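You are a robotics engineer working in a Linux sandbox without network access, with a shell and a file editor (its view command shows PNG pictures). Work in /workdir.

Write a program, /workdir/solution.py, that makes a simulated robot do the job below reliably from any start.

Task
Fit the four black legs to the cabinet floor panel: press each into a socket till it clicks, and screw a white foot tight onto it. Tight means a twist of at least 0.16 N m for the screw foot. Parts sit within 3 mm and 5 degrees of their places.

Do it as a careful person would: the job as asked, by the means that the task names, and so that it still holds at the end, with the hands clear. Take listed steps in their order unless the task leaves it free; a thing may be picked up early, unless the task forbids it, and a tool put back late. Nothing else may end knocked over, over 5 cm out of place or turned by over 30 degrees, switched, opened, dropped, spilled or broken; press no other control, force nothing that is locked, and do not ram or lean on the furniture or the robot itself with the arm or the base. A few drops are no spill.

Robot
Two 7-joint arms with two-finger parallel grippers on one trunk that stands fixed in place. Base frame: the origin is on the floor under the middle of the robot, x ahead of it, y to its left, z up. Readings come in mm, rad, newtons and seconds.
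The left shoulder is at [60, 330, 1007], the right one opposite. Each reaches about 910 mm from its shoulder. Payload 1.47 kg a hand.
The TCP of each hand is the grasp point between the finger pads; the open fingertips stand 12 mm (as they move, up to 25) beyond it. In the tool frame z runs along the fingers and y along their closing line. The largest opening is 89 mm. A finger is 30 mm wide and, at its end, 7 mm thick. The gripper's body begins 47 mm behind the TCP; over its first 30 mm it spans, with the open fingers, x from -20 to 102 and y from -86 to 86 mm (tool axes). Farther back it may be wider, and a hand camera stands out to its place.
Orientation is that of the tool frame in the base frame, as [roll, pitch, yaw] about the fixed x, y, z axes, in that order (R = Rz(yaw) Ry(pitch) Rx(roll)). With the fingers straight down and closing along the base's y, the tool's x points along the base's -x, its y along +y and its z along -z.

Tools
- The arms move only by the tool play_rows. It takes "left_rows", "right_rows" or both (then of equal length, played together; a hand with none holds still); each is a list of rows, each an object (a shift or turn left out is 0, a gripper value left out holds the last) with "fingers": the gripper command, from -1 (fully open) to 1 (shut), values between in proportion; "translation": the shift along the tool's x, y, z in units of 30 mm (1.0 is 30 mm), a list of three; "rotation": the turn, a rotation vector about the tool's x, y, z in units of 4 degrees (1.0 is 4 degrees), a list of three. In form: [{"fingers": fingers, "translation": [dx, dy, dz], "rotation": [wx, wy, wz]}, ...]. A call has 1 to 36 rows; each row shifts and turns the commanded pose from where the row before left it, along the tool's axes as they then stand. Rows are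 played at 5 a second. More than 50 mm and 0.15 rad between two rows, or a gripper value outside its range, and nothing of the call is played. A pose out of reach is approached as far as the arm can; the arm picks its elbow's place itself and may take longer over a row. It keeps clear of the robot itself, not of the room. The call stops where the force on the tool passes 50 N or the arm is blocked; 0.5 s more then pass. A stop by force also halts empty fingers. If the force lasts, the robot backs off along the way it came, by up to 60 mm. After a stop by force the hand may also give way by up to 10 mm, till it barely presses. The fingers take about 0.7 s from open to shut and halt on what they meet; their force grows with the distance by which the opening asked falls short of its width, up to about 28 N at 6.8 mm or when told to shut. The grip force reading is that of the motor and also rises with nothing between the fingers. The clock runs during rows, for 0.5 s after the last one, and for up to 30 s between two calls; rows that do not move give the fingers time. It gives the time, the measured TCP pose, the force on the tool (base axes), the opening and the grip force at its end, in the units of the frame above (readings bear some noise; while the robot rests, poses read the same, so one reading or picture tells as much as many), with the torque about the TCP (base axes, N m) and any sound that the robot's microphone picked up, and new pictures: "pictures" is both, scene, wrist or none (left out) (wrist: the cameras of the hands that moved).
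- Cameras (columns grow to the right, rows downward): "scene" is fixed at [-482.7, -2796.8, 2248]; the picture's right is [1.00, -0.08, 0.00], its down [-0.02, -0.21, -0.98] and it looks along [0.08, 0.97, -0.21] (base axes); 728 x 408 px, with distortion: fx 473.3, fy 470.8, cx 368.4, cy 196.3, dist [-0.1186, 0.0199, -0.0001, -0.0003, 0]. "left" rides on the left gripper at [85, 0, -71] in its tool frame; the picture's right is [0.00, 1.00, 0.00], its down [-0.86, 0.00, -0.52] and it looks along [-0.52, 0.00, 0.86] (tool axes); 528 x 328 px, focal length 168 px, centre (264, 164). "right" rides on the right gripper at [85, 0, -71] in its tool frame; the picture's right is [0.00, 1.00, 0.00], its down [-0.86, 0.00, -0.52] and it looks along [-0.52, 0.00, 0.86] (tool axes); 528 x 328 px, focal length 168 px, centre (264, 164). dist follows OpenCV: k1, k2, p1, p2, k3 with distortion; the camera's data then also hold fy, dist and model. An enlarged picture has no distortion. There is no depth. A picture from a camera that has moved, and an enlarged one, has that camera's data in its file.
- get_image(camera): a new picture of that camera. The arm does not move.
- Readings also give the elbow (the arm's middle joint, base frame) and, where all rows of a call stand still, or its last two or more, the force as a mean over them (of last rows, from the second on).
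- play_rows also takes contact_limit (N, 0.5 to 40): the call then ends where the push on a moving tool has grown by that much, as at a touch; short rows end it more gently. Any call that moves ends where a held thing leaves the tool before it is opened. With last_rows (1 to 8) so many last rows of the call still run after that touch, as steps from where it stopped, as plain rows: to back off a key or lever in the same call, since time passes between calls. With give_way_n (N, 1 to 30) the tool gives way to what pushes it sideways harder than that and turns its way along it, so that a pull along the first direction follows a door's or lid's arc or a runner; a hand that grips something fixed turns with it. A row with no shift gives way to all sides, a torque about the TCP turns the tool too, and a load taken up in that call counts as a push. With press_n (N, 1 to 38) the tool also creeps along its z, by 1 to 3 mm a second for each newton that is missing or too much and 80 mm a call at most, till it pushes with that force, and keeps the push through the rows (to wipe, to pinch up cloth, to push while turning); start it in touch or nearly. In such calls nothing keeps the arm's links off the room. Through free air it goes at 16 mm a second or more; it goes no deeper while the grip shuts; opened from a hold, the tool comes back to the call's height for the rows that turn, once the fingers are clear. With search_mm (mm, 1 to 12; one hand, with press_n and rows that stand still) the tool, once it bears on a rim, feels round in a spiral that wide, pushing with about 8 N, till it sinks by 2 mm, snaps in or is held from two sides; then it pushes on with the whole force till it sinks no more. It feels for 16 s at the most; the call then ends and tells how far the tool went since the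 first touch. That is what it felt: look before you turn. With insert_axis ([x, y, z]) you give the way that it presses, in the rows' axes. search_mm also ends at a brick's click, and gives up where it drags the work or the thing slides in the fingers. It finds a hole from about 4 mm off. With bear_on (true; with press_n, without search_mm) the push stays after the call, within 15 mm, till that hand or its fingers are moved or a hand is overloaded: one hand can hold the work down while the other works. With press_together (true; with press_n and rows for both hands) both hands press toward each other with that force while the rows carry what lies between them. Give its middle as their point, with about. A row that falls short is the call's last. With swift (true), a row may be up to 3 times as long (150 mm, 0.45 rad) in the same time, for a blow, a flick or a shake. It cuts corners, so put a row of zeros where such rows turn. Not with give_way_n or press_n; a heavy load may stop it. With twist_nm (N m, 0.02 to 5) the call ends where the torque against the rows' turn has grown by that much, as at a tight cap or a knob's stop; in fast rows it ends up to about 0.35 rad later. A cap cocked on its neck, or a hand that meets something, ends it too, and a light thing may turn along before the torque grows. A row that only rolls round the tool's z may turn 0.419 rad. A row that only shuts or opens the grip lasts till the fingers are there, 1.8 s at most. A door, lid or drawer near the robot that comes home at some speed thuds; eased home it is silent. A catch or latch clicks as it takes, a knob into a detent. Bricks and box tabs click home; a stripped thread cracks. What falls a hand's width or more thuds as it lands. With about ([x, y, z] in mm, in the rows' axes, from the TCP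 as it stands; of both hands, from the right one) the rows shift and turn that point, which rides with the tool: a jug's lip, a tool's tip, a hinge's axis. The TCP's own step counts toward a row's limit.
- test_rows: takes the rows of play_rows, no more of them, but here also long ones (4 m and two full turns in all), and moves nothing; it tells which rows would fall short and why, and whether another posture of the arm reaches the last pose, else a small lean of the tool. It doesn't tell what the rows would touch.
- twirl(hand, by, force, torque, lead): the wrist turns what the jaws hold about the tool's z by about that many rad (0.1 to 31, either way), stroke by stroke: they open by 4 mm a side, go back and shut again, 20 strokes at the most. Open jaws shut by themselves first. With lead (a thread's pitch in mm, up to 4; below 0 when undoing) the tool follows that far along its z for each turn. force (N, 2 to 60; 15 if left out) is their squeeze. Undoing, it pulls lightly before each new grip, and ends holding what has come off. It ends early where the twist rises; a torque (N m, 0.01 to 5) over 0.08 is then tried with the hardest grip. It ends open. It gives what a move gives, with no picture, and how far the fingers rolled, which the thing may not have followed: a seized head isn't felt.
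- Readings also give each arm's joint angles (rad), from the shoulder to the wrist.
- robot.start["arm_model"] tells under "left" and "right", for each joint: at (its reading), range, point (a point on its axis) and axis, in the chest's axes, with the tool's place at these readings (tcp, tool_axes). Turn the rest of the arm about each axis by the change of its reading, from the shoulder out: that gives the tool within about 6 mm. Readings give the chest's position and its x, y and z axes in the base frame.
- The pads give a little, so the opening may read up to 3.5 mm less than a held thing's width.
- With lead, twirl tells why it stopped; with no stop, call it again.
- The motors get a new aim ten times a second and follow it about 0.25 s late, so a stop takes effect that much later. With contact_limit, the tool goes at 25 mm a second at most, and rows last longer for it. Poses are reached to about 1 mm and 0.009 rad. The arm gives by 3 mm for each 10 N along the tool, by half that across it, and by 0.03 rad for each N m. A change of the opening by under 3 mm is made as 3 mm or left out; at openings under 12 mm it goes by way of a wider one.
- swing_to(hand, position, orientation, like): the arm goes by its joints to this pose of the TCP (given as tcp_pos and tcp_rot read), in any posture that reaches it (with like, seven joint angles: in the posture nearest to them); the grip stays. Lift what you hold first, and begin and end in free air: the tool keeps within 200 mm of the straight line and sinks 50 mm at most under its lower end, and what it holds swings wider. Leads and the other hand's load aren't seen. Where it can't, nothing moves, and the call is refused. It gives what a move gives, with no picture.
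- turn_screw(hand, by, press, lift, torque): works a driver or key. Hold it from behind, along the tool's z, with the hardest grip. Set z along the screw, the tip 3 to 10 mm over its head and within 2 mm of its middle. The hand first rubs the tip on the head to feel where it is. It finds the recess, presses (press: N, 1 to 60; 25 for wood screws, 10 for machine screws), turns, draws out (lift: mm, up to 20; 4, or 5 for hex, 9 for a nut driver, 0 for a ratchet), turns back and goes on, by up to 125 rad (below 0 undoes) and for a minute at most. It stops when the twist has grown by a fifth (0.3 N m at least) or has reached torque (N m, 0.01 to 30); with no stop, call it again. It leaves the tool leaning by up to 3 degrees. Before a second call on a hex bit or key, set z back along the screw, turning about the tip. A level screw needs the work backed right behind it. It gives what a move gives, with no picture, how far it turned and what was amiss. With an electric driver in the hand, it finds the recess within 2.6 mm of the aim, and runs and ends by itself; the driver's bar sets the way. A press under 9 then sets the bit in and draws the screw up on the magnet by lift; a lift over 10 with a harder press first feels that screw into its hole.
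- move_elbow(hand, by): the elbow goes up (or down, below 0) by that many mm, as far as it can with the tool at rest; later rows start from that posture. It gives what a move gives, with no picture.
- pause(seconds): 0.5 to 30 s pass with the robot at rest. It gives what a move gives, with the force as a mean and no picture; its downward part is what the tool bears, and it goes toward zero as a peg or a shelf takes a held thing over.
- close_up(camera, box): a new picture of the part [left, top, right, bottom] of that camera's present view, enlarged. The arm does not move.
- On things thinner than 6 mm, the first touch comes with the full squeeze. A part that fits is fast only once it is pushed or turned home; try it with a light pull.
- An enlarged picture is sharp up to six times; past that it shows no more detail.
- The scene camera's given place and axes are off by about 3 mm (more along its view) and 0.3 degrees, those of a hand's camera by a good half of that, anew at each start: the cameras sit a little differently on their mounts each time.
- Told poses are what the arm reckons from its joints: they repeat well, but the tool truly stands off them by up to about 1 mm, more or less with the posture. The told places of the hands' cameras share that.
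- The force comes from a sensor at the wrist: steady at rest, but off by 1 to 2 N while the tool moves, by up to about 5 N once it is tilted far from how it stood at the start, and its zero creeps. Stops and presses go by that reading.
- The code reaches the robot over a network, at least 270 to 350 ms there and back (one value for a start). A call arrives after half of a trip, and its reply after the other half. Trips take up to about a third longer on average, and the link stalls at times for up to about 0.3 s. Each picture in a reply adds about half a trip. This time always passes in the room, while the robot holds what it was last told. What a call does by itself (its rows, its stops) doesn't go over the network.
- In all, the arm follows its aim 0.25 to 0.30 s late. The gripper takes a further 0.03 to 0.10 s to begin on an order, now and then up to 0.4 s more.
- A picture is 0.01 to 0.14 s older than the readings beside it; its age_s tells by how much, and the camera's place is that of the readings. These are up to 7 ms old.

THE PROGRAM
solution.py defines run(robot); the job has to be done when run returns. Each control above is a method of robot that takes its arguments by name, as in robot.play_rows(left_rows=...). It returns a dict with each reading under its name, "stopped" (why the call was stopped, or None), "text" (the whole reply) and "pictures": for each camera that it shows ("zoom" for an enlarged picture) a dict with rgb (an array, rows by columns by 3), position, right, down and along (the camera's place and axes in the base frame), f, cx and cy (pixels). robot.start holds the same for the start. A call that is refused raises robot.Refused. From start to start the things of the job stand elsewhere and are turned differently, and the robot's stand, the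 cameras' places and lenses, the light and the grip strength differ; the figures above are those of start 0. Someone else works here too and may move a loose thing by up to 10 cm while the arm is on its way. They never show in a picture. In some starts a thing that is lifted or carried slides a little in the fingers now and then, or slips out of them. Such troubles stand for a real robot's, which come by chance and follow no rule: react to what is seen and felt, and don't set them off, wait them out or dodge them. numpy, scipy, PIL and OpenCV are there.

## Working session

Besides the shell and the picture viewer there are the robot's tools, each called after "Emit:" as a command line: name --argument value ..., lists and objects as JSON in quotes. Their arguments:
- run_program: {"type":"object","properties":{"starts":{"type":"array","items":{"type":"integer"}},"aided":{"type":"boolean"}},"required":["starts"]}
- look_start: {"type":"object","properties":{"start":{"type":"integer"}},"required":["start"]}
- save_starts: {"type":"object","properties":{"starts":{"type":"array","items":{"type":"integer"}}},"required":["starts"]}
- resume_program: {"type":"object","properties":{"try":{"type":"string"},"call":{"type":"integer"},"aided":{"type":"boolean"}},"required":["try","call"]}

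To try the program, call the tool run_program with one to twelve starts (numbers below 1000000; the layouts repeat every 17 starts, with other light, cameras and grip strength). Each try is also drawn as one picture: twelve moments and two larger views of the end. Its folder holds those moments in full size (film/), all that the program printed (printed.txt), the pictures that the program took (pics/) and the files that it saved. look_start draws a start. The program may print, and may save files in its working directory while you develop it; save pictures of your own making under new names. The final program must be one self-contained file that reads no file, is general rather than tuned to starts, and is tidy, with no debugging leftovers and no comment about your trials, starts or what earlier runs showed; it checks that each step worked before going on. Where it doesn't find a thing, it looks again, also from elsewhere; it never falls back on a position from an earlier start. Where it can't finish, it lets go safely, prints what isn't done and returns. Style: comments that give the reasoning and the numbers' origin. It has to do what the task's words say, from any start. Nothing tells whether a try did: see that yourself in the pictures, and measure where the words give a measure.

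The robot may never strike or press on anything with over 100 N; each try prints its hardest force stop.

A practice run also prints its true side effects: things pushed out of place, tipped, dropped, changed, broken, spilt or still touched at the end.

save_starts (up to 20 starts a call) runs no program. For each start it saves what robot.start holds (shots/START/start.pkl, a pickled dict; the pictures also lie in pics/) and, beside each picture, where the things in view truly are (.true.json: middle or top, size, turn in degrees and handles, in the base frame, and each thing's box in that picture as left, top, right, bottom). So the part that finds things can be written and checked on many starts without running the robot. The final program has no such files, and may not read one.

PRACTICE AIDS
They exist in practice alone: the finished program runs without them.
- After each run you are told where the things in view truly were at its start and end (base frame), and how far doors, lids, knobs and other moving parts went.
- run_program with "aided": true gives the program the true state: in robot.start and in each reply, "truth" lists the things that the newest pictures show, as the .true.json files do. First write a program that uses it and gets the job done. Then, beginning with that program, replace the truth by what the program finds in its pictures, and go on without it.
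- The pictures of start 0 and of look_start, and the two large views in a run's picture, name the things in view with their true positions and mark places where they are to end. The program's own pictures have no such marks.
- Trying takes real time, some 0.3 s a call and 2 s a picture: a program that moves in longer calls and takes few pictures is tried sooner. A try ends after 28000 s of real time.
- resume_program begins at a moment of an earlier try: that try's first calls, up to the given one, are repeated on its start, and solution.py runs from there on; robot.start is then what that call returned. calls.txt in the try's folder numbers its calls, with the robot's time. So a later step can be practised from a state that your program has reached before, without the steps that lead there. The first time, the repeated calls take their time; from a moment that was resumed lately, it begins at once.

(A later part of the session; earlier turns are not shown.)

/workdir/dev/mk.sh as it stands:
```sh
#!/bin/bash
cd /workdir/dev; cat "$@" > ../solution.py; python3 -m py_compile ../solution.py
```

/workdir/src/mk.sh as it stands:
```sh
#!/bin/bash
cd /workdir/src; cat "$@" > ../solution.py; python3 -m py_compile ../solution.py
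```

```bash
cd /workdir; ls runs | tail -4; cat runs/015*/printed.txt
```

```text
015_start0
015_start1
015_start2
015_start3
right t 9.5 [ 380. -520. 1080.] err [ 0.7 -0.1 -0.8] q [-0.4  -0.56 -0.11  2.3  -0.07  1.16  0.02] dq [ 0.14  0.   -0.11 -0.   -0.08  0.    0.07] [ True]
left t 19.4 [ 414.7    90.   1040.55] err [-0.   -0.1   0.15] q [ 0.28 -0.35  0.34  2.22 -0.03  1.05  0.63] dq [-0.38 -0.02  0.34  0.    0.14 -0.01 -0.11] [ True]
left t 23.4 [ 674.7    90.   1040.55] err [-0.5  -0.3  -0.55] q [ 0.24  0.48  0.23  1.26 -0.22  1.19  0.49] dq [-0.16  0.01  0.23 -0.   -0.12  0.01  0.06] [ True]
left t 27.1 [ 674.7   330.   1040.55] err [-0.8  -0.4   0.45] q [-0.12  0.28  0.14  1.56 -0.05  1.07  0.03] dq [-0.12 -0.    0.14  0.   -0.05  0.    0.03] [ True]
left t 31.0 [ 414.7   330.   1040.55] err [-0.9   0.   -0.55] q [-0.1  -0.64  0.08  2.46  0.06  1.06 -0.05] dq [-0.1  -0.01  0.08  0.01  0.06 -0.   -0.05] [ True]
left t 34.0 [ 380.  520. 1080.] err [-0.6  0.1  1. ] q [-0.37 -0.57 -0.14  2.3  -0.08  1.16  0.03] dq [ 0.17 -0.01 -0.14 -0.   -0.09  0.01  0.08] [ True]
right t 38.5 [ 414.7  -110.   1040.55] err [ 0.7  -1.   -1.15] q [-0.   -0.44  0.53  2.26  0.11  1.05  0.47] dq [-0.63 -0.07  0.53  0.01  0.28 -0.01 -0.22] [ True]
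right t 43.1 [ 674.7  -110.   1040.55] err [ 0.1   0.2  -0.45] q [ 0.07  0.47  0.43  1.3  -0.32  1.19  0.51] dq [-0.31  0.04  0.43 -0.01 -0.22  0.03  0.11] [ True]
right t 47.0 [ 674.7  -350.   1040.55] err [ 1.2   0.6  -1.45] q [-0.37  0.3   0.4   1.55 -0.13  1.07  0.05] dq [-0.33  0.02  0.4   0.   -0.14  0.    0.09] [ True]
right t 51.6 [ 414.7  -350.   1040.55] err [ 0.5   0.   -0.55] q [-0.35 -0.64  0.22  2.45  0.19  1.08 -0.22] dq [-0.28 -0.01  0.22 -0.01  0.18  0.02 -0.15] [ True]
right t 54.5 [ 380. -520. 1080.] err [ 0.1 -0.2 -0.1] q [-0.6  -0.56  0.04  2.3   0.04  1.16 -0.08] dq [-0.06 -0.    0.04  0.    0.03 -0.   -0.03] [ True]
left t 58.9 [608.92 222.54 957.55] err [-0.52 -0.04  0.15] q [ 0.01  0.14  0.19  1.97 -0.04  0.79  0.03] dq [-0.18  0.    0.19 -0.   -0.04  0.01  0.03] [ True]
left t 61.6 [510.63 253.   957.55] err [-0.73  0.5  -0.05] q [ 0.   -0.2   0.16  2.35  0.05  0.74 -0.04] dq [-0.17 -0.    0.16  0.    0.05  0.01 -0.04] [ True]
left t 64.3 [390.35 198.19 957.55] err [-0.85  0.11 -0.05] q [ 0.17 -0.58  0.2   2.67  0.16  0.81 -0.12] dq [-0.21 -0.02  0.2   0.    0.16  0.   -0.12] [ True]
left t 68.2 [676.02 268.49 957.55] err [-0.02 -0.29  1.35] q [ 0.02  0.34  0.09  1.7  -0.04  0.86  0.03] dq [-0.08  0.    0.09 -0.01 -0.04  0.01  0.03] [ True]
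left t 74.0 [ 380.  520. 1080.] err [ 0.1 -0.9  0.6] q [-0.35 -0.57 -0.14  2.3  -0.09  1.16  0.05] dq [ 0.19 -0.01 -0.14 -0.   -0.1   0.01  0.09] [ True]
right t 79.2 [ 637.18 -259.87  956.55] err [ 0.62 -0.63 -1.25] q [-0.22  0.23  0.36  1.88 -0.12  0.81  0.08] dq [-0.34  0.02  0.36 -0.01 -0.12  0.01  0.08] [ True]
right t 84.5 [ 321.92 -278.58  956.55] err [ 0.58  0.78 -0.45] q [-0.03 -1.    0.21  2.87  0.23  1.03 -0.19] dq [-0.22 -0.01  0.21 -0.01  0.23  0.02 -0.19] [False]
right t 89.9 [ 745.74 -305.35  956.55] err [ 0.36 -0.15 -1.35] q [-0.09  0.59  0.17  1.33 -0.12  0.98  0.06] dq [-0.13  0.01  0.17 -0.01 -0.11  0.01  0.06] [ True]
right t 93.0 [ 635.71 -341.68  956.55] err [-0.41 -0.02 -0.55] q [-0.17  0.2   0.16  1.91 -0.04  0.79  0.03] dq [-0.15  0.    0.16  0.   -0.04 -0.    0.03] [ True]
right t 97.2 [ 380. -520. 1080.] err [-0.6  0.5 -0.6] q [-0.46 -0.56 -0.06  2.31 -0.04  1.16 -0.  ] dq [ 0.09 -0.   -0.06  0.   -0.05  0.    0.04] [ True]
right t 16.2 [ 380. -520. 1080.] err [-0.2  0.2 -0.4] q [ 0.12 -0.66 -0.48  2.29 -0.36  1.22  0.28] dq [ 0.66 -0.1  -0.48 -0.01 -0.37  0.06  0.32] [ True]
left t 26.0 [ 414.7    90.   1040.55] err [-0.3   0.2   0.25] q [ 0.37 -0.34  0.26  2.22 -0.07  1.05  0.65] dq [-0.3  -0.01  0.26  0.    0.11 -0.01 -0.08] [ True]
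left t 30.1 [ 674.7    90.   1040.55] err [ 0.5   0.6  -1.15] q [ 0.29  0.48  0.15  1.26 -0.18  1.19  0.47] dq [-0.11  0.01  0.15 -0.   -0.08  0.01  0.04] [ True]
left t 34.1 [ 674.7   330.   1040.55] err [ 0.5  -0.5  -0.45] q [-0.05  0.28  0.07  1.55 -0.03  1.07  0.02] dq [-0.05  0.    0.07 -0.   -0.03  0.    0.02] [ True]
left t 38.1 [ 414.7   330.   1040.55] err [-0.1   0.   -0.05] q [-0.04 -0.63  0.04  2.46  0.03  1.06 -0.02] dq [-0.04 -0.    0.04  0.    0.03 -0.   -0.02] [ True]
left t 41.2 [ 380.  520. 1080.] err [ 0.1  0.3 -0.4] q [-0.32 -0.57 -0.17  2.3  -0.11  1.17  0.06] dq [ 0.22 -0.01 -0.17 -0.   -0.12  0.01  0.11] [ True]
right t 44.9 [ 414.7  -110.   1040.55] err [0.1  0.6  0.25] q [ 0.52 -0.36  0.09  2.25 -0.12  1.06  0.66] dq [-0.11  0.    0.09 -0.    0.04  0.   -0.03] [ True]
right t 48.9 [ 674.7  -110.   1040.55] err [ 1.   -0.9   0.75] q [ 0.38  0.44 -0.01  1.31 -0.09  1.16  0.39] dq [ 0.    0.   -0.01 -0.    0.01  0.   -0.01] [ True]
right t 52.8 [ 674.7  -350.   1040.55] err [ 0.3  -0.1   0.45] q [ 0.04  0.28 -0.09  1.55  0.04  1.06 -0.06] dq [ 0.08 -0.   -0.09  0.    0.04 -0.   -0.02] [ True]
right t 56.8 [ 414.7  -350.   1040.55] err [-0.2  -0.2  -0.45] q [ 0.07 -0.63 -0.11  2.46 -0.06  1.06 -0.  ] dq [ 0.13 -0.01 -0.11  0.01 -0.08 -0.    0.07] [ True]
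right t 60.0 [ 380. -520. 1080.] err [-0.1 -0.2  0.7] q [-0.19 -0.59 -0.26  2.3  -0.17  1.17  0.12] dq [ 0.35 -0.03 -0.26 -0.   -0.18  0.01  0.16] [ True]
left t 65.5 [711.12 256.34 957.55] err [-0.02 -0.04 -0.15] q [ 0.03  0.47  0.1   1.52 -0.06  0.92  0.04] dq [-0.08  0.01  0.1  -0.01 -0.06  0.01  0.04] [ True]
left t 70.8 [336.31 149.68 957.55] err [-0.01 -0.08  0.25] q [ 0.35 -0.69  0.22  2.72  0.2   0.87 -0.16] dq [-0.23 -0.01  0.22 -0.01  0.2   0.02 -0.16] [ True]
left t 74.8 [544.52 252.33 957.55] err [-0.42 -0.43  0.55] q [ 0.06 -0.08  0.1   2.24  0.01  0.74 -0.  ] dq [-0.1  -0.    0.1   0.    0.01  0.   -0.  ] [ True]
left t 78.8 [677.8  169.42 957.55] err [-0.2   0.18 -0.25] q [ 0.14  0.4   0.13  1.62 -0.07  0.88  0.04] dq [-0.11  0.    0.13  0.   -0.07 -0.    0.05] [ True]
left t 84.6 [ 380.  520. 1080.] err [-1.2  0.  -0.5] q [-0.28 -0.58 -0.2   2.31 -0.13  1.16  0.07] dq [ 0.26 -0.02 -0.2   0.   -0.14  0.01  0.12] [ True]
right t 88.0 [ 399.81 -241.46  956.55] err [-0.01  0.26 -0.25] q [ 0.23 -0.58  0.03  2.67  0.02  0.81 -0.01] dq [-0.03 -0.    0.03 -0.    0.02  0.   -0.01] [ True]
right t 91.0 [ 555.99 -283.14  956.55] err [ 1.11 -0.36  0.55] q [ 0.14 -0.05 -0.04  2.21  0.    0.74 -0.  ] dq [ 0.04  0.   -0.04 -0.    0.    0.   -0.  ] [ True]
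right t 94.7 [ 778.04 -287.81  942.16] err [1.26 0.31 0.74] q [ 0.09  0.6  -0.04  1.43  0.04  0.69 -0.02] dq [ 0.03  0.   -0.04 -0.01  0.04  0.   -0.02] [ True]
right t 97.2 [ 674.04 -267.6   956.55] err [0.26 0.7  0.65] q [ 0.13  0.33 -0.03  1.72  0.01  0.84 -0.  ] dq [ 0.03 -0.   -0.03  0.    0.01 -0.   -0.  ] [ True]
right t 103.2 [ 380. -520. 1080.] err [0.8 1.2 0.7] q [-0.19 -0.58 -0.26  2.3  -0.18  1.17  0.12] dq [ 0.35 -0.02 -0.26 -0.01 -0.19  0.02  0.17] [ True]
right t 16.3 [ 380. -520. 1080.] err [-0.1 -0.5  0. ] q [ 0.12 -0.66 -0.48  2.29 -0.36  1.22  0.27] dq [ 0.66 -0.1  -0.48 -0.01 -0.37  0.06  0.32] [ True]
left t 26.5 [ 414.7    90.   1040.55] err [-0.4  -0.3   0.05] q [ 0.28 -0.35  0.34  2.22 -0.04  1.05  0.63] dq [-0.39 -0.02  0.34 -0.    0.14 -0.01 -0.11] [ True]
left t 30.8 [ 674.7    90.   1040.55] err [-0.   -0.3  -1.05] q [ 0.24  0.48  0.23  1.26 -0.22  1.19  0.49] dq [-0.16  0.01  0.23 -0.01 -0.12  0.02  0.06] [ True]
left t 34.7 [ 674.7   330.   1040.55] err [-0.5  -0.7   0.45] q [-0.12  0.28  0.15  1.55 -0.05  1.07  0.03] dq [-0.12  0.    0.15 -0.01 -0.05  0.01  0.03] [ True]
left t 39.0 [ 414.7   330.   1040.55] err [-0.4  -0.5   0.05] q [-0.1  -0.63  0.08  2.46  0.06  1.07 -0.05] dq [-0.1  -0.    0.08 -0.    0.06  0.   -0.05] [ True]
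left t 42.3 [ 380.  520. 1080.] err [-1.1  0.3  0.6] q [-0.38 -0.57 -0.13  2.31 -0.08  1.16  0.03] dq [ 0.17 -0.01 -0.13  0.   -0.09  0.    0.08] [ True]
right t 46.2 [ 414.7  -110.   1040.55] err [-0.6   0.2   0.15] q [ 0.52 -0.37  0.09  2.26 -0.12  1.05  0.65] dq [-0.11 -0.01  0.09  0.    0.05 -0.   -0.04] [ True]
right t 50.5 [ 674.7  -110.   1040.55] err [-0.4   0.   -0.05] q [ 0.38  0.44 -0.01  1.32 -0.1   1.16  0.4 ] dq [ 0.01 -0.   -0.01  0.    0.   -0.   -0.  ] [ True]
right t 54.4 [ 674.7  -350.   1040.55] err [-0.6   0.3   0.05] q [ 0.04  0.28 -0.09  1.56  0.04  1.07 -0.06] dq [ 0.08 -0.   -0.09  0.    0.03 -0.   -0.02] [ True]
right t 58.9 [ 414.7  -350.   1040.55] err [-0.1  -0.1  -0.05] q [ 0.07 -0.63 -0.11  2.46 -0.06  1.06 -0.01] dq [ 0.13 -0.01 -0.11  0.   -0.08 -0.    0.06] [ True]
right t 62.2 [ 380. -520. 1080.] err [-0.3 -0.5  0.2] q [-0.2  -0.59 -0.27  2.3  -0.17  1.17  0.11] dq [ 0.34 -0.02 -0.27 -0.01 -0.18  0.02  0.15] [ True]
left t 66.8 [573.88 193.74 957.55] err [-0.18 -0.34  0.05] q [ 0.03  0.06  0.23  2.08 -0.02  0.77  0.02] dq [-0.23  0.    0.23 -0.01 -0.02  0.01  0.02] [ True]
left t 69.3 [511.32 227.47 957.55] err [-1.12  0.13 -1.05] q [ 0.02 -0.18  0.2   2.34  0.06  0.73 -0.04] dq [-0.21 -0.01  0.2   0.01  0.06 -0.   -0.04] [ True]
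left t 73.0 [682.21 193.95 957.55] err [-0.11  0.15  0.35] q [ 0.07  0.4   0.18  1.62 -0.09  0.88  0.06] dq [-0.15  0.01  0.18 -0.   -0.09  0.    0.06] [ True]
left t 76.3 [707.98 270.02 957.55] err [-0.68 -1.32 -0.25] q [-0.01  0.45  0.13  1.55 -0.07  0.9   0.04] dq [-0.1   0.    0.13  0.   -0.07  0.    0.04] [ True]
left t 82.3 [ 380.  520. 1080.] err [ 0.  -0.6  0.2] q [-0.38 -0.57 -0.12  2.3  -0.07  1.16  0.03] dq [ 0.16 -0.01 -0.12 -0.   -0.08  0.    0.08] [ True]
right t 86.2 [ 415.84 -236.58  956.55] err [-0.04  0.28  0.25] q [ 0.23 -0.52  0.03  2.63  0.02  0.79 -0.02] dq [-0.03 -0.    0.03 -0.    0.02  0.   -0.02] [ True]
right t 89.4 [ 531.38 -261.41  956.55] err [ 0.52 -0.59 -0.35] q [ 0.16 -0.12 -0.02  2.29  0.    0.74 -0.01] dq [ 0.02  0.   -0.02 -0.    0.    0.   -0.01] [ True]
right t 92.1 [ 617.16 -263.72  956.55] err [ 0.14 -0.18  0.55] q [ 0.14  0.15 -0.03  1.97  0.01  0.79 -0.01] dq [ 0.03  0.   -0.03 -0.01  0.01  0.01 -0.01] [ True]
right t 94.6 [ 629.71 -338.08  956.55] err [-0.11  0.08  0.25] q [ 0.07  0.18 -0.09  1.93  0.02  0.79 -0.02] dq [ 0.09  0.   -0.09 -0.    0.02  0.01 -0.02] [ True]
right t 99.1 [ 380. -520. 1080.] err [-0.1  0.3 -0.1] q [-0.2  -0.59 -0.26  2.3  -0.17  1.17  0.12] dq [ 0.34 -0.02 -0.26 -0.   -0.18  0.01  0.16] [ True]
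right t 15.6 [ 380. -520. 1080.] err [-0.5  0.1 -0.1] q [ 0.22 -0.69 -0.55  2.29 -0.42  1.24  0.33] dq [ 0.76 -0.13 -0.55 -0.02 -0.43  0.09  0.38] [ True]
left t 25.2 [ 414.7    90.   1040.55] err [-0.5   0.2  -0.55] q [ 1.02 -0.34 -0.3   2.22 -0.3   1.09  0.84] dq [ 0.35 -0.02 -0.3  -0.   -0.13  0.03  0.11] [ True]
left t 29.3 [ 674.7    90.   1040.55] err [ 0.2  -0.4  -0.05] q [ 0.7   0.51 -0.43  1.26  0.13  1.19  0.31] dq [ 0.3   0.04 -0.43 -0.01  0.24  0.01 -0.13] [ True]
left t 32.7 [ 674.7   330.   1040.55] err [ 0.1  -0.4  -0.15] q [ 0.4   0.3  -0.48  1.56  0.17  1.07 -0.11] dq [ 0.4   0.03 -0.48  0.    0.18  0.   -0.11] [ True]
left t 36.7 [ 414.7   330.   1040.55] err [-0.    0.4  -0.75] q [ 0.36 -0.66 -0.28  2.45 -0.23  1.09  0.19] dq [ 0.36 -0.03 -0.28 -0.01 -0.22  0.02  0.19] [ True]
left t 40.5 [ 380.  520. 1080.] err [-0.3  0.  -0.1] q [ 0.11 -0.66 -0.48  2.29 -0.35  1.21  0.27] dq [ 0.65 -0.09 -0.48 -0.01 -0.36  0.06  0.31] [ True]
right t 44.5 [ 414.7  -110.   1040.55] err [-0.7   0.7  -0.05] q [ 0.64 -0.37 -0.01  2.26 -0.17  1.06  0.7 ] dq [ 0.01 -0.   -0.01  0.   -0.01  0.    0.01] [ True]
right t 48.5 [ 674.7  -110.   1040.55] err [-0.1  -0.4   1.15] q [ 0.5   0.44 -0.17  1.32 -0.01  1.16  0.36] dq [ 0.13  0.   -0.17  0.    0.08 -0.   -0.04] [ True]
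right t 52.9 [ 674.7  -350.   1040.55] err [0.6  0.9  0.35] q [ 0.17  0.29 -0.25  1.55  0.1   1.07 -0.09] dq [ 0.21  0.01 -0.25 -0.01  0.09  0.   -0.05] [ True]
right t 57.7 [ 414.7  -350.   1040.55] err [0.2  0.4  0.85] q [ 0.15 -0.64 -0.17  2.45 -0.12  1.07  0.05] dq [ 0.22 -0.01 -0.17 -0.   -0.13  0.01  0.12] [ True]
right t 61.1 [ 380. -520. 1080.] err [-0.4  0.2  0.9] q [-0.11 -0.6  -0.32  2.3  -0.22  1.18  0.15] dq [ 0.43 -0.04 -0.32 -0.01 -0.23  0.03  0.2 ] [ True]
left t 65.5 [741.66 212.13 957.55] err [ 0.34 -0.23 -0.65] q [ 0.3   0.61 -0.18  1.3   0.13  1.   -0.07] dq [ 0.13  0.01 -0.18 -0.01  0.13  0.01 -0.07] [ True]
left t 70.7 [377.89 268.43 957.55] err [ 0.01  0.47 -0.15] q [ 0.34 -0.71 -0.14  2.74 -0.13  0.87  0.1 ] dq [ 0.15 -0.   -0.14 -0.   -0.13  0.01  0.1 ] [ True]
left t 73.7 [413.49  68.82 957.55] err [-0.29 -0.72  0.45] q [ 0.61 -0.25  0.03  2.41  0.    0.74  0.  ] dq [-0.02  0.    0.03 -0.    0.    0.01 -0.  ] [ True]
left t 77.1 [481.7  255.38 957.55] err [-0.8   0.22  0.65] q [ 0.35 -0.3  -0.17  2.44 -0.07  0.75  0.05] dq [ 0.17 -0.01 -0.17 -0.   -0.07  0.    0.05] [ True]
left t 80.9 [ 380.  520. 1080.] err [0.  0.1 0.3] q [-0.04 -0.61 -0.37  2.3  -0.26  1.19  0.19] dq [ 0.5  -0.05 -0.37 -0.01 -0.27  0.03  0.23] [ True]
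right t 85.4 [ 635.09 -267.1   956.55] err [ 0.21 -0.1   1.15] q [ 0.19  0.2  -0.09  1.89  0.02  0.81 -0.01] dq [ 0.08  0.   -0.09 -0.01  0.02  0.01 -0.01] [ True]
right t 89.0 [ 419.   -295.29  956.55] err [ 0.2  -0.31  0.15] q [ 0.19 -0.55 -0.09  2.65 -0.06  0.79  0.05] dq [ 0.09 -0.   -0.09  0.   -0.06 -0.    0.05] [ True]
right t 91.7 [ 409.38 -207.6   956.55] err [ 0.42  0.3  -0.05] q [ 0.34 -0.5   0.    2.62  0.    0.78  0.  ] dq [-0.  0.  0. -0.  0.  0.  0.] [ True]
right t 95.5 [ 547.85 -363.52  956.55] err [ 0.75 -0.08  0.65] q [ 0.12 -0.09 -0.18  2.24 -0.02  0.74  0.01] dq [ 0.19 -0.   -0.18 -0.   -0.02  0.    0.01] [ True]
right t 99.0 [ 380. -520. 1080.] err [-0.8  0.1  0.8] q [-0.17 -0.6  -0.28  2.3  -0.19  1.17  0.13] dq [ 0.38 -0.03 -0.28 -0.   -0.2   0.02  0.17] [ True]
```

```bash
cd /workdir/src; sed -i '/print(a.side/d' g1.py; ./mk.sh a_head.py b_arm.py g1.py
```

```text
(no output)
```

Emit:
run_program --starts '[4,5,6,7,8,9,10,11,12,13,14,15]' --aided true

```text
start 4: the program ran to its end; ended at 95 s after 40 calls; force stops 0; side effects: none; picture: runs/016_start4/film.png
truly, at the start (base frame, mm): cabinet leg middle [431.0, 221.0, 757.0], turned -158.0 degrees; cabinet leg middle [602.0, 197.0, 757.0], turned -16.0 degrees; cabinet leg middle [617.0, 128.0, 757.0], turned -4.0 degrees; cabinet leg middle [722.0, 171.0, 757.0], turned -88.0 degrees; screw foot middle [719.0, -289.0, 756.0], turned 13.0 degrees; screw foot middle [521.0, -319.0, 756.0], turned 68.0 degrees; screw foot middle [564.0, -409.0, 756.0], turned 144.0 degrees; screw foot middle [737.0, -377.0, 756.0], turned -62.0 degrees; blue pipe stub middle [580.0, 295.0, 780.0], turned -90.0 degrees; cabinet floor panel middle [645.0, -85.0, 759.0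], turned -90.0 degrees; red pipe stub middle [630.0, 295.0, 780.0], turned -90.0 degrees; blue pipe stub middle [580.0, 345.0, 780.0], turned -90.0 degrees
truly, at the end (base frame, mm): cabinet leg middle [431.0, 221.0, 757.0], turned -158.0 degrees; cabinet leg middle [602.0, 197.0, 757.0], turned -16.0 degrees; cabinet leg middle [617.0, 128.0, 757.0], turned -4.0 degrees; cabinet leg middle [722.0, 171.0, 757.0], turned -88.0 degrees; screw foot middle [719.0, -289.0, 756.0], turned 13.0 degrees; screw foot middle [521.0, -319.0, 756.0], turned 68.0 degrees; screw foot middle [564.0, -409.0, 756.0], turned 144.0 degrees; screw foot middle [737.0, -377.0, 756.0], turned -62.0 degrees; blue pipe stub middle [580.0, 395.0, 780.0], turned -90.0 degrees; blue pipe stub middle [580.0, 345.0, 780.0], turned -90.0 degrees; red pipe stub middle [630.0, 395.0, 780.0], turned -90.0 degrees; blue pipe stub middle [580.0, 295.0, 780.0], turned -90.0 degrees; red pipe stub middle [630.0, 345.0, 780.0], turned -90.0 degrees; pipe block middle [605.0, 345.0, 752.0], turned -90.0 degrees; red pipe stub middle [630.0, 295.0, 780.0], turned -90.0 degrees

start 5: the program ran to its end; ended at 102 s after 41 calls; force stops 0; side effects: none; picture: runs/016_start5/film.png
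truly, at the start (base frame, mm): cabinet leg middle [406.0, 161.0, 757.0], turned 164.0 degrees; cabinet leg middle [404.0, 81.0, 757.0], turned -10.0 degrees; cabinet leg middle [666.0, 204.0, 757.0], turned -120.0 degrees; cabinet leg middle [754.0, 198.0, 757.0], turned -43.0 degrees; screw foot middle [598.0, -236.0, 756.0], turned -58.0 degrees; screw foot middle [489.0, -336.0, 756.0], turned 56.0 degrees; screw foot middle [641.0, -319.0, 756.0], turned -126.0 degrees; screw foot middle [735.0, -278.0, 756.0], turned 176.0 degrees; blue pipe stub middle [580.0, 345.0, 780.0], turned -90.0 degrees; red pipe stub middle [630.0, 345.0, 780.0], turned -90.0 degrees; blue pipe stub middle [580.0, 395.0, 780.0], turned -90.0 degrees; cabinet floor panel middle [645.0, -35.0, 759.0], turned -90.0 degrees; red pipe stub middle [630.0, 395.0, 780.0], turned -90.0 degrees; pipe block middle [605.0, 395.0, 752.0], turned -90.0 degrees; blue pipe stub middle [580.0, 445.0, 780.0], turned -90.0 degrees; pressure gauge middle [700.0, 355.0, 757.0], turned -90.0 degrees
truly, at the end (base frame, mm): cabinet leg middle [406.0, 161.0, 757.0], turned 164.0 degrees; cabinet leg middle [404.0, 81.0, 757.0], turned -10.0 degrees; cabinet leg middle [666.0, 204.0, 757.0], turned -120.0 degrees; cabinet leg middle [754.0, 198.0, 757.0], turned -43.0 degrees; screw foot middle [598.0, -236.0, 756.0], turned -58.0 degrees; screw foot middle [489.0, -336.0, 756.0], turned 56.0 degrees; screw foot middle [641.0, -319.0, 756.0], turned -126.0 degrees; screw foot middle [735.0, -278.0, 756.0], turned 176.0 degrees; blue pipe stub middle [580.0, 445.0, 780.0], turned -90.0 degrees; blue pipe stub middle [580.0, 395.0, 780.0], turned -90.0 degrees; red pipe stub middle [630.0, 445.0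, 780.0], turned -90.0 degrees; blue pipe stub middle [580.0, 345.0, 780.0], turned -90.0 degrees; red pipe stub middle [630.0, 395.0, 780.0], turned -90.0 degrees; pipe block middle [605.0, 395.0, 752.0], turned -90.0 degrees; red pipe stub middle [630.0, 345.0, 780.0], turned -90.0 degrees

start 6: the program ran to its end; ended at 103 s after 41 calls; force stops 0; side effects: none; picture: runs/016_start6/film.png
truly, at the start (base frame, mm): cabinet leg middle [731.0, 193.0, 757.0], turned 179.0 degrees; cabinet leg middle [608.0, 197.0, 757.0], turned -71.0 degrees; cabinet leg middle [444.0, 124.0, 757.0], turned -92.0 degrees; cabinet leg middle [471.0, 280.0, 757.0], turned -67.0 degrees; screw foot middle [443.0, 2.0, 756.0], turned -146.0 degrees; screw foot middle [417.0, -107.0, 756.0], turned -170.0 degrees; screw foot middle [796.0, -272.0, 756.0], turned -116.0 degrees; screw foot middle [589.0, -314.0, 756.0], turned 51.0 degrees; blue pipe stub middle [580.0, 345.0, 780.0], turned -90.0 degrees; red pipe stub middle [630.0, 345.0, 780.0], turned -90.0 degrees; blue pipe stub middle [580.0, 395.0, 780.0], turned -90.0 degrees; red pipe stub middle [630.0, 395.0, 780.0], turned -90.0 degrees; pipe block middle [605.0, 395.0, 752.0], turned -90.0 degrees; blue pipe stub middle [580.0, 445.0, 780.0], turned -90.0 degrees; cabinet floor panel middle [645.0, -35.0, 759.0], turned -90.0 degrees; red pipe stub middle [630.0, 445.0, 780.0], turned -90.0 degrees
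truly, at the end (base frame, mm): cabinet leg middle [731.0, 193.0, 757.0], turned 179.0 degrees; cabinet leg middle [608.0, 197.0, 757.0], turned -71.0 degrees; cabinet leg middle [444.0, 124.0, 757.0], turned -92.0 degrees; cabinet leg middle [471.0, 280.0, 757.0], turned -67.0 degrees; screw foot middle [443.0, 2.0, 756.0], turned -146.0 degrees; screw foot middle [417.0, -107.0, 756.0], turned -170.0 degrees; screw foot middle [796.0, -272.0, 756.0], turned -116.0 degrees; screw foot middle [589.0, -314.0, 756.0], turned 51.0 degrees; blue pipe stub middle [580.0, 445.0, 780.0], turned -90.0 degrees; blue pipe stub middle [580.0, 395.0, 780.0], turned -90.0 degrees; red pipe stub middle [630.0, 445.0, 780.0], turned -90.0 degrees; blue pipe stub middle [580.0, 345.0, 780.0], turned -90.0 degrees; red pipe stub middle [630.0, 395.0, 780.0], turned -90.0 degrees; pipe block middle [605.0, 395.0, 752.0], turned -90.0 degrees; red pipe stub middle [630.0, 345.0, 780.0], turned -90.0 degrees

start 7: the program ran to its end; ended at 98 s after 41 calls; force stops 0; side effects: none; picture: runs/016_start7/film.png
truly, at the start (base frame, mm): cabinet leg middle [461.0, 147.0, 757.0], turned -43.0 degrees; cabinet leg middle [554.0, 139.0, 757.0], turned -147.0 degrees; cabinet leg middle [645.0, 220.0, 757.0], turned 70.0 degrees; cabinet leg middle [673.0, 142.0, 757.0], turned -148.0 degrees; screw foot middle [792.0, -308.0, 756.0], turned -131.0 degrees; screw foot middle [473.0, -199.0, 756.0], turned 119.0 degrees; screw foot middle [600.0, -290.0, 756.0], turned -47.0 degrees; screw foot middle [504.0, -326.0, 756.0], turned -16.0 degrees; blue pipe stub middle [580.0, 295.0, 780.0], turned -90.0 degrees; cabinet floor panel middle [645.0, -85.0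, 759.0], turned -90.0 degrees; red pipe stub middle [630.0, 295.0, 780.0], turned -90.0 degrees; blue pipe stub middle [580.0, 345.0, 780.0], turned -90.0 degrees; red pipe stub middle [630.0, 345.0, 780.0], turned -90.0 degrees; pipe block middle [605.0, 345.0, 752.0], turned -90.0 degrees; blue pipe stub middle [580.0, 395.0, 780.0], turned -90.0 degrees; pressure gauge middle [700.0, 305.0, 757.0], turned -90.0 degrees
truly, at the end (base frame, mm): cabinet leg middle [461.0, 147.0, 757.0], turned -43.0 degrees; cabinet leg middle [554.0, 139.0, 757.0], turned -147.0 degrees; cabinet leg middle [645.0, 220.0, 757.0], turned 70.0 degrees; cabinet leg middle [673.0, 142.0, 757.0], turned -148.0 degrees; screw foot middle [792.0, -308.0, 756.0], turned -131.0 degrees; screw foot middle [473.0, -199.0, 756.0], turned 119.0 degrees; screw foot middle [600.0, -290.0, 756.0], turned -47.0 degrees; screw foot middle [504.0, -326.0, 756.0], turned -16.0 degrees; blue pipe stub middle [580.0, 395.0, 780.0], turned -90.0 degrees; blue pipe stub middle [580.0, 345.0, 780.0], turned -90.0 degrees; red pipe stub middle [630.0, 395.0, 780.0], turned -90.0 degrees; blue pipe stub middle [580.0, 295.0, 780.0], turned -90.0 degrees; red pipe stub middle [630.0, 345.0, 780.0], turned -90.0 degrees; pipe block middle [605.0, 345.0, 752.0], turned -90.0 degrees

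start 8: the program ran to its end; ended at 105 s after 41 calls; force stops 0; side effects: none; picture: runs/016_start8/film.png
truly, at the start (base frame, mm): cabinet leg middle [388.0, 65.0, 757.0], turned -3.0 degrees; cabinet leg middle [767.0, 216.0, 757.0], turned 11.0 degrees; cabinet leg middle [684.0, 165.0, 757.0], turned 76.0 degrees; cabinet leg middle [516.0, 154.0, 757.0], turned -151.0 degrees; screw foot middle [460.0, -185.0, 756.0], turned -67.0 degrees; screw foot middle [593.0, -350.0, 756.0], turned 74.0 degrees; screw foot middle [822.0, -354.0, 756.0], turned -21.0 degrees; screw foot middle [519.0, -362.0, 756.0], turned -177.0 degrees; cabinet floor panel middle [645.0, -85.0, 759.0], turned -90.0 degrees; blue pipe stub middle [580.0, 295.0, 780.0], turned -90.0 degrees; red pipe stub middle [630.0, 295.0, 780.0], turned -90.0 degrees; blue pipe stub middle [580.0, 345.0, 780.0], turned -90.0 degrees
truly, at the end (base frame, mm): cabinet leg middle [388.0, 65.0, 757.0], turned -3.0 degrees; cabinet leg middle [767.0, 216.0, 757.0], turned 11.0 degrees; cabinet leg middle [684.0, 165.0, 757.0], turned 76.0 degrees; cabinet leg middle [516.0, 154.0, 757.0], turned -151.0 degrees; screw foot middle [460.0, -185.0, 756.0], turned -67.0 degrees; screw foot middle [593.0, -350.0, 756.0], turned 74.0 degrees; screw foot middle [822.0, -354.0, 756.0], turned -21.0 degrees; screw foot middle [519.0, -362.0, 756.0], turned -177.0 degrees; blue pipe stub middle [580.0, 395.0, 780.0], turned -90.0 degrees; blue pipe stub middle [580.0, 345.0, 780.0], turned -90.0 degrees; red pipe stub middle [630.0, 395.0, 780.0], turned -90.0 degrees; blue pipe stub middle [580.0, 295.0, 780.0], turned -90.0 degrees; red pipe stub middle [630.0, 345.0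, 780.0], turned -90.0 degrees; pipe block middle [605.0, 345.0, 752.0], turned -90.0 degrees; red pipe stub middle [630.0, 295.0, 780.0], turned -90.0 degrees

start 9: the program ran to its end; ended at 101 s after 41 calls; force stops 0; side effects: none; picture: runs/016_start9/film.png
truly, at the start (base frame, mm): cabinet leg middle [723.0, 267.0, 757.0], turned 31.0 degrees; cabinet leg middle [601.0, 352.0, 757.0], turned 119.0 degrees; cabinet leg middle [387.0, 183.0, 757.0], turned 20.0 degrees; cabinet leg middle [798.0, 413.0, 757.0], turned -71.0 degrees; screw foot middle [617.0, -178.0, 756.0], turned 174.0 degrees; screw foot middle [734.0, -182.0, 756.0], turned 113.0 degrees; screw foot middle [658.0, -250.0, 756.0], turned -78.0 degrees; screw foot middle [428.0, -161.0, 756.0], turned 169.0 degrees; cabinet floor panel middle [645.0, 65.0, 759.0], turned -90.0 degrees; blue pipe stub middle [580.0, 445.0, 780.0], turned -90.0 degrees; red pipe stub middle [630.0, 445.0, 780.0], turned -90.0 degrees
truly, at the end (base frame, mm): cabinet leg middle [723.0, 267.0, 757.0], turned 31.0 degrees; cabinet leg middle [601.0, 352.0, 757.0], turned 119.0 degrees; cabinet leg middle [387.0, 183.0, 757.0], turned 20.0 degrees; cabinet leg middle [798.0, 413.0, 757.0], turned -71.0 degrees; screw foot middle [617.0, -178.0, 756.0], turned 174.0 degrees; screw foot middle [734.0, -182.0, 756.0], turned 113.0 degrees; screw foot middle [658.0, -250.0, 756.0], turned -78.0 degrees; screw foot middle [428.0, -161.0, 756.0], turned 169.0 degrees; blue pipe stub middle [580.0, 545.0, 780.0], turned -90.0 degrees; blue pipe stub middle [580.0, 495.0, 780.0], turned -90.0 degrees; blue pipe stub middle [580.0, 445.0, 780.0], turned -90.0 degrees; red pipe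 stub middle [630.0, 545.0, 780.0], turned -90.0 degrees; red pipe stub middle [630.0, 495.0, 780.0], turned -90.0 degrees; red pipe stub middle [630.0, 445.0, 780.0], turned -90.0 degrees; pipe block middle [605.0, 495.0, 752.0], turned -90.0 degrees

start 10: the program ran to its end; ended at 92 s after 41 calls; force stops 0; side effects: none; picture: runs/016_start10/film.png
truly, at the start (base frame, mm): cabinet leg middle [541.0, 192.0, 757.0], turned 34.0 degrees; cabinet leg middle [780.0, 119.0, 757.0], turned 8.0 degrees; cabinet leg middle [650.0, 175.0, 757.0], turned 23.0 degrees; cabinet leg middle [815.0, 254.0, 757.0], turned 145.0 degrees; screw foot middle [404.0, -327.0, 756.0], turned 57.0 degrees; screw foot middle [601.0, -394.0, 756.0], turned 34.0 degrees; screw foot middle [581.0, -290.0, 756.0], turned 12.0 degrees; screw foot middle [496.0, -285.0, 756.0], turned -64.0 degrees; blue pipe stub middle [580.0, 395.0, 780.0], turned -90.0 degrees; cabinet floor panel middle [645.0, -85.0, 759.0], turned -90.0 degrees; blue pipe stub middle [580.0, 345.0, 780.0], turned -90.0 degrees; red pipe stub middle [630.0, 395.0, 780.0], turned -90.0 degrees; red pipe stub middle [630.0, 345.0, 780.0], turned -90.0 degrees; blue pipe stub middle [580.0, 295.0, 780.0], turned -90.0 degrees; pipe block middle [605.0, 345.0, 752.0], turned -90.0 degrees
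truly, at the end (base frame, mm): cabinet leg middle [541.0, 192.0, 757.0], turned 34.0 degrees; cabinet leg middle [780.0, 119.0, 757.0], turned 8.0 degrees; cabinet leg middle [650.0, 175.0, 757.0], turned 23.0 degrees; cabinet leg middle [815.0, 254.0, 757.0], turned 145.0 degrees; screw foot middle [404.0, -327.0, 756.0], turned 57.0 degrees; screw foot middle [601.0, -394.0, 756.0], turned 34.0 degrees; screw foot middle [581.0, -290.0, 756.0], turned 12.0 degrees; screw foot middle [496.0, -285.0, 756.0], turned -64.0 degrees; blue pipe stub middle [580.0, 395.0, 780.0], turned -90.0 degrees; blue pipe stub middle [580.0, 345.0, 780.0], turned -90.0 degrees; red pipe stub middle [630.0, 395.0, 780.0], turned -90.0 degrees; blue pipe stub middle [580.0, 295.0, 780.0], turned -90.0 degrees; red pipe stub middle [630.0, 345.0, 780.0], turned -90.0 degrees; pipe block middle [605.0, 345.0, 752.0], turned -90.0 degrees

start 11: the program ran to its end; ended at 95 s after 41 calls; force stops 0; side effects: none; picture: runs/016_start11/film.png
truly, at the start (base frame, mm): cabinet leg middle [444.0, 107.0, 757.0], turned -171.0 degrees; cabinet leg middle [439.0, 322.0, 757.0], turned -28.0 degrees; cabinet leg middle [624.0, 200.0, 757.0], turned 35.0 degrees; cabinet leg middle [498.0, 197.0, 757.0], turned 129.0 degrees; screw foot middle [751.0, -228.0, 756.0], turned 90.0 degrees; screw foot middle [659.0, -278.0, 756.0], turned 87.0 degrees; screw foot middle [558.0, -259.0, 756.0], turned 125.0 degrees; screw foot middle [837.0, -288.0, 756.0], turned -84.0 degrees; blue pipe stub middle [580.0, 345.0, 780.0], turned -90.0 degrees; red pipe stub middle [630.0, 345.0, 780.0], turned -90.0 degrees; cabinet floor panel middle [645.0, -35.0, 759.0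], turned -90.0 degrees; blue pipe stub middle [580.0, 395.0, 780.0], turned -90.0 degrees; red pipe stub middle [630.0, 395.0, 780.0], turned -90.0 degrees; pipe block middle [605.0, 395.0, 752.0], turned -90.0 degrees; blue pipe stub middle [580.0, 445.0, 780.0], turned -90.0 degrees; pressure gauge middle [700.0, 355.0, 757.0], turned -90.0 degrees
truly, at the end (base frame, mm): cabinet leg middle [444.0, 107.0, 757.0], turned -171.0 degrees; cabinet leg middle [439.0, 322.0, 757.0], turned -28.0 degrees; cabinet leg middle [624.0, 200.0, 757.0], turned 35.0 degrees; cabinet leg middle [498.0, 197.0, 757.0], turned 129.0 degrees; screw foot middle [751.0, -228.0, 756.0], turned 90.0 degrees; screw foot middle [659.0, -278.0, 756.0], turned 87.0 degrees; screw foot middle [558.0, -259.0, 756.0], turned 125.0 degrees; screw foot middle [837.0, -288.0, 756.0], turned -84.0 degrees; blue pipe stub middle [580.0, 445.0, 780.0], turned -90.0 degrees; blue pipe stub middle [580.0, 395.0, 780.0], turned -90.0 degrees; red pipe stub middle [630.0, 445.0, 780.0], turned -90.0 degrees; blue pipe stub middle [580.0, 345.0, 780.0], turned -90.0 degrees; red pipe stub middle [630.0, 395.0, 780.0], turned -90.0 degrees; pipe block middle [605.0, 395.0, 752.0], turned -90.0 degrees; red pipe stub middle [630.0, 345.0, 780.0], turned -90.0 degrees

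start 12: the program ran to its end; ended at 103 s after 41 calls; force stops 0; side effects: none; picture: runs/016_start12/film.png
truly, at the start (base frame, mm): cabinet leg middle [539.0, 258.0, 757.0], turned -59.0 degrees; cabinet leg middle [825.0, 217.0, 757.0], turned -141.0 degrees; cabinet leg middle [638.0, 222.0, 757.0], turned -121.0 degrees; cabinet leg middle [407.0, 75.0, 757.0], turned -66.0 degrees; screw foot middle [568.0, -239.0, 756.0], turned -136.0 degrees; screw foot middle [437.0, -118.0, 756.0], turned 97.0 degrees; screw foot middle [695.0, -243.0, 756.0], turned -107.0 degrees; screw foot middle [724.0, -324.0, 756.0], turned 52.0 degrees; blue pipe stub middle [580.0, 345.0, 780.0], turned -90.0 degrees; red pipe stub middle [630.0, 345.0, 780.0], turned -90.0 degrees; blue pipe stub middle [580.0, 395.0, 780.0], turned -90.0 degrees; red pipe stub middle [630.0, 395.0, 780.0], turned -90.0 degrees; pipe block middle [605.0, 395.0, 752.0], turned -90.0 degrees; blue pipe stub middle [580.0, 445.0, 780.0], turned -90.0 degrees; red pipe stub middle [630.0, 445.0, 780.0], turned -90.0 degrees; pressure gauge middle [700.0, 355.0, 757.0], turned -90.0 degrees
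truly, at the end (base frame, mm): cabinet leg middle [539.0, 258.0, 757.0], turned -59.0 degrees; cabinet leg middle [638.0, 222.0, 757.0], turned -121.0 degrees; cabinet leg middle [407.0, 75.0, 757.0], turned -66.0 degrees; screw foot middle [568.0, -239.0, 756.0], turned -136.0 degrees; screw foot middle [437.0, -118.0, 756.0], turned 97.0 degrees; screw foot middle [695.0, -243.0, 756.0], turned -107.0 degrees; screw foot middle [724.0, -324.0, 756.0], turned 52.0 degrees; blue pipe stub middle [580.0, 445.0, 780.0], turned -90.0 degrees; blue pipe stub middle [580.0, 395.0, 780.0], turned -90.0 degrees; red pipe stub middle [630.0, 445.0, 780.0], turned -90.0 degrees; blue pipe stub middle [580.0, 345.0, 780.0], turned -90.0 degrees; red pipe stub middle [630.0, 395.0, 780.0], turned -90.0 degrees; pipe block middle [605.0, 395.0, 752.0], turned -90.0 degrees; red pipe stub middle [630.0, 345.0, 780.0], turned -90.0 degrees

start 13: the program ran to its end; ended at 97 s after 40 calls; force stops 0; side effects: none; picture: runs/016_start13/film.png
truly, at the start (base frame, mm): cabinet leg middle [561.0, 289.0, 757.0], turned -91.0 degrees; cabinet leg middle [774.0, 331.0, 757.0], turned 128.0 degrees; cabinet leg middle [492.0, 150.0, 757.0], turned 86.0 degrees; cabinet leg middle [661.0, 316.0, 757.0], turned 72.0 degrees; screw foot middle [735.0, -128.0, 756.0], turned 178.0 degrees; screw foot middle [395.0, -79.0, 756.0], turned 119.0 degrees; screw foot middle [600.0, -198.0, 756.0], turned 13.0 degrees; screw foot middle [488.0, -179.0, 756.0], turned -163.0 degrees; cabinet floor panel middle [645.0, 65.0, 759.0], turned -90.0 degrees; blue pipe stub middle [580.0, 445.0, 780.0], turned -90.0 degrees; red pipe stub middle [630.0, 445.0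, 780.0], turned -90.0 degrees; blue pipe stub middle [580.0, 495.0, 780.0], turned -90.0 degrees; red pipe stub middle [630.0, 495.0, 780.0], turned -90.0 degrees
truly, at the end (base frame, mm): cabinet leg middle [561.0, 289.0, 757.0], turned -91.0 degrees; cabinet leg middle [492.0, 150.0, 757.0], turned 86.0 degrees; cabinet leg middle [661.0, 316.0, 757.0], turned 72.0 degrees; screw foot middle [735.0, -128.0, 756.0], turned 178.0 degrees; screw foot middle [395.0, -79.0, 756.0], turned 119.0 degrees; screw foot middle [600.0, -198.0, 756.0], turned 13.0 degrees; screw foot middle [488.0, -179.0, 756.0], turned -163.0 degrees; blue pipe stub middle [580.0, 495.0, 780.0], turned -90.0 degrees; blue pipe stub middle [580.0, 545.0, 780.0], turned -90.0 degrees; blue pipe stub middle [580.0, 445.0, 780.0], turned -90.0 degrees; red pipe stub middle [630.0, 495.0, 780.0], turned -90.0 degrees; red pipe stub middle [630.0, 545.0, 780.0], turned -90.0 degrees; red pipe stub middle [630.0, 445.0, 780.0], turned -90.0 degrees; pipe block middle [605.0, 495.0, 752.0], turned -90.0 degrees

start 14: the program ran to its end; ended at 95 s after 41 calls; force stops 0; side effects: none; picture: runs/016_start14/film.png
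truly, at the start (base frame, mm): cabinet leg middle [777.0, 201.0, 757.0], turned 51.0 degrees; cabinet leg middle [656.0, 122.0, 757.0], turned 137.0 degrees; cabinet leg middle [737.0, 99.0, 757.0], turned -15.0 degrees; cabinet leg middle [486.0, 118.0, 757.0], turned -98.0 degrees; screw foot middle [476.0, -215.0, 756.0], turned 20.0 degrees; screw foot middle [625.0, -322.0, 756.0], turned -111.0 degrees; screw foot middle [709.0, -359.0, 756.0], turned 64.0 degrees; screw foot middle [502.0, -378.0, 756.0], turned -60.0 degrees; blue pipe stub middle [580.0, 295.0, 780.0], turned -90.0 degrees; blue pipe stub middle [580.0, 345.0, 780.0], turned -90.0 degrees; red pipe stub middle [630.0, 295.0, 780.0], turned -90.0 degrees; red pipe stub middle [630.0, 345.0, 780.0], turned -90.0 degrees; blue pipe stub middle [580.0, 395.0, 780.0], turned -90.0 degrees; cabinet floor panel middle [645.0, -85.0, 759.0], turned -90.0 degrees; pipe block middle [605.0, 345.0, 752.0], turned -90.0 degrees; red pipe stub middle [630.0, 395.0, 780.0], turned -90.0 degrees
truly, at the end (base frame, mm): cabinet leg middle [777.0, 201.0, 757.0], turned 51.0 degrees; cabinet leg middle [656.0, 122.0, 757.0], turned 137.0 degrees; cabinet leg middle [737.0, 99.0, 757.0], turned -15.0 degrees; cabinet leg middle [486.0, 118.0, 757.0], turned -98.0 degrees; screw foot middle [476.0, -215.0, 756.0], turned 20.0 degrees; screw foot middle [625.0, -322.0, 756.0], turned -111.0 degrees; screw foot middle [709.0, -359.0, 756.0], turned 64.0 degrees; screw foot middle [502.0, -378.0, 756.0], turned -60.0 degrees; blue pipe stub middle [580.0, 395.0, 780.0], turned -90.0 degrees; blue pipe stub middle [580.0, 345.0, 780.0], turned -90.0 degrees; red pipe stub middle [630.0, 395.0, 780.0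], turned -90.0 degrees; blue pipe stub middle [580.0, 295.0, 780.0], turned -90.0 degrees; red pipe stub middle [630.0, 345.0, 780.0], turned -90.0 degrees; pipe block middle [605.0, 345.0, 752.0], turned -90.0 degrees

start 15: the program ran to its end; ended at 105 s after 41 calls; force stops 0; side effects: none; picture: runs/016_start15/film.png
truly, at the start (base frame, mm): cabinet leg middle [371.0, 92.0, 757.0], turned -132.0 degrees; cabinet leg middle [840.0, 244.0, 757.0], turned 158.0 degrees; cabinet leg middle [547.0, 247.0, 757.0], turned -1.0 degrees; cabinet leg middle [662.0, 200.0, 757.0], turned 77.0 degrees; screw foot middle [605.0, -232.0, 756.0], turned 101.0 degrees; screw foot middle [494.0, -243.0, 756.0], turned -47.0 degrees; screw foot middle [694.0, -253.0, 756.0], turned 101.0 degrees; screw foot middle [772.0, -321.0, 756.0], turned -26.0 degrees; blue pipe stub middle [580.0, 345.0, 780.0], turned -90.0 degrees; red pipe stub middle [630.0, 345.0, 780.0], turned -90.0 degrees; blue pipe stub middle [580.0, 395.0, 780.0], turned -90.0 degrees; red pipe stub middle [630.0, 395.0, 780.0], turned -90.0 degrees; blue pipe stub middle [580.0, 445.0, 780.0], turned -90.0 degrees; pipe block middle [605.0, 395.0, 752.0], turned -90.0 degrees; cabinet floor panel middle [645.0, -35.0, 759.0], turned -90.0 degrees; red pipe stub middle [630.0, 445.0, 780.0], turned -90.0 degrees
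truly, at the end (base frame, mm): cabinet leg middle [371.0, 92.0, 757.0], turned -132.0 degrees; cabinet leg middle [840.0, 244.0, 757.0], turned 158.0 degrees; cabinet leg middle [547.0, 247.0, 757.0], turned -1.0 degrees; cabinet leg middle [662.0, 200.0, 757.0], turned 77.0 degrees; screw foot middle [605.0, -232.0, 756.0], turned 101.0 degrees; screw foot middle [494.0, -243.0, 756.0], turned -47.0 degrees; screw foot middle [694.0, -253.0, 756.0], turned 101.0 degrees; screw foot middle [772.0, -321.0, 756.0], turned -26.0 degrees; blue pipe stub middle [580.0, 445.0, 780.0], turned -90.0 degrees; blue pipe stub middle [580.0, 395.0, 780.0], turned -90.0 degrees; red pipe stub middle [630.0, 445.0, 780.0], turned -90.0 degrees; blue pipe stub middle [580.0, 345.0, 780.0], turned -90.0 degrees; red pipe stub middle [630.0, 395.0, 780.0], turned -90.0 degrees; pipe block middle [605.0, 395.0, 752.0], turned -90.0 degrees; red pipe stub middle [630.0, 345.0, 780.0], turned -90.0 degrees
```

Emit:
run_program --starts '[16]' --aided true

```text
start 16: the program ran to its end; ended at 92 s after 41 calls; force stops 0; side effects: none; picture: runs/017_start16/film.png
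truly, at the start (base frame, mm): cabinet leg middle [512.0, 189.0, 757.0], turned -169.0 degrees; cabinet leg middle [655.0, 232.0, 757.0], turned -71.0 degrees; cabinet leg middle [518.0, 327.0, 757.0], turned -112.0 degrees; cabinet leg middle [818.0, 273.0, 757.0], turned -128.0 degrees; screw foot middle [600.0, -197.0, 756.0], turned 3.0 degrees; screw foot middle [683.0, -233.0, 756.0], turned -5.0 degrees; screw foot middle [778.0, -222.0, 756.0], turned -69.0 degrees; screw foot middle [519.0, -275.0, 756.0], turned -148.0 degrees; blue pipe stub middle [630.0, 395.0, 780.0], turned -90.0 degrees; red pipe stub middle [680.0, 395.0, 780.0], turned -90.0 degrees; blue pipe stub middle [630.0, 445.0, 780.0], turned -90.0 degrees; red pipe stub middle [680.0, 445.0, 780.0], turned -90.0 degrees; pipe block middle [655.0, 445.0, 752.0], turned -90.0 degrees; blue pipe stub middle [630.0, 495.0, 780.0], turned -90.0 degrees; pressure gauge middle [750.0, 405.0, 757.0], turned -90.0 degrees; red pipe stub middle [680.0, 495.0, 780.0], turned -90.0 degrees
truly, at the end (base frame, mm): cabinet leg middle [512.0, 189.0, 757.0], turned -169.0 degrees; cabinet leg middle [655.0, 232.0, 757.0], turned -71.0 degrees; cabinet leg middle [518.0, 327.0, 757.0], turned -112.0 degrees; cabinet leg middle [818.0, 273.0, 757.0], turned -128.0 degrees; screw foot middle [600.0, -197.0, 756.0], turned 3.0 degrees; screw foot middle [683.0, -233.0, 756.0], turned -5.0 degrees; screw foot middle [778.0, -222.0, 756.0], turned -69.0 degrees; screw foot middle [519.0, -275.0, 756.0], turned -148.0 degrees; blue pipe stub middle [630.0, 495.0, 780.0], turned -90.0 degrees; blue pipe stub middle [630.0, 445.0, 780.0], turned -90.0 degrees; blue pipe stub middle [630.0, 395.0, 780.0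], turned -90.0 degrees; pipe block middle [655.0, 445.0, 752.0], turned -90.0 degrees
```

```bash
cd /workdir; mkdir -p data; for d in runs/01[5-7]_*; do cp $d/g.pkl data/g${d##*start}.pkl; done; ls data | wc -l
```

```text
17
```

```bash
cd /workdir; cat > t_mos.py <<'EOF'
import pickle,numpy as np,cv2
X,Y=np.meshgrid(np.arange(200,1040,2.),np.arange(-560,680,2.),indexing='ij')
def rect(p,z):
    d=np.stack([X,Y,0*X+z],-1)-p['position']; zz=d@p['along']
    u=(p['cx']+p['f']*(d@p['right'])/zz-.5).astype('f4'); v=(p['cy']+p['f']*(d@p['down'])/zz-.5).astype('f4')
    return cv2.remap(p['rgb'],u,v,cv2.INTER_LINEAR),(u>1)&(u<526)&(v>1)&(v<188)&(zz>0),np.hypot(d[...,0],d[...,1])
out=[]
for s in (0,2,5,9,13,16):
    g=pickle.load(open(f'data/g{s}.pkl','rb'))
    r=[rect(p,757) for p in g['survey']]
    D=np.array([np.where(m,d,1e9) for _,m,d in r]); i=D.argmin(0)
    im=np.take_along_axis(np.array([a for a,_,_ in r]),i[None,...,None],0)[0]; im[D.min(0)>1e8]=0
    out.append(im[::-1,::-1,::-1])
cv2.imwrite('pics/m.png',np.vstack([np.hstack(out[:3]),np.hstack(out[3:])]))
cv2.imwrite('pics/m2.png',np.hstack([p['rgb'][:,:,::-1] for p in g['survey'][:3]]))
EOF
python3 t_mos.py
```

```text
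(no output)
```

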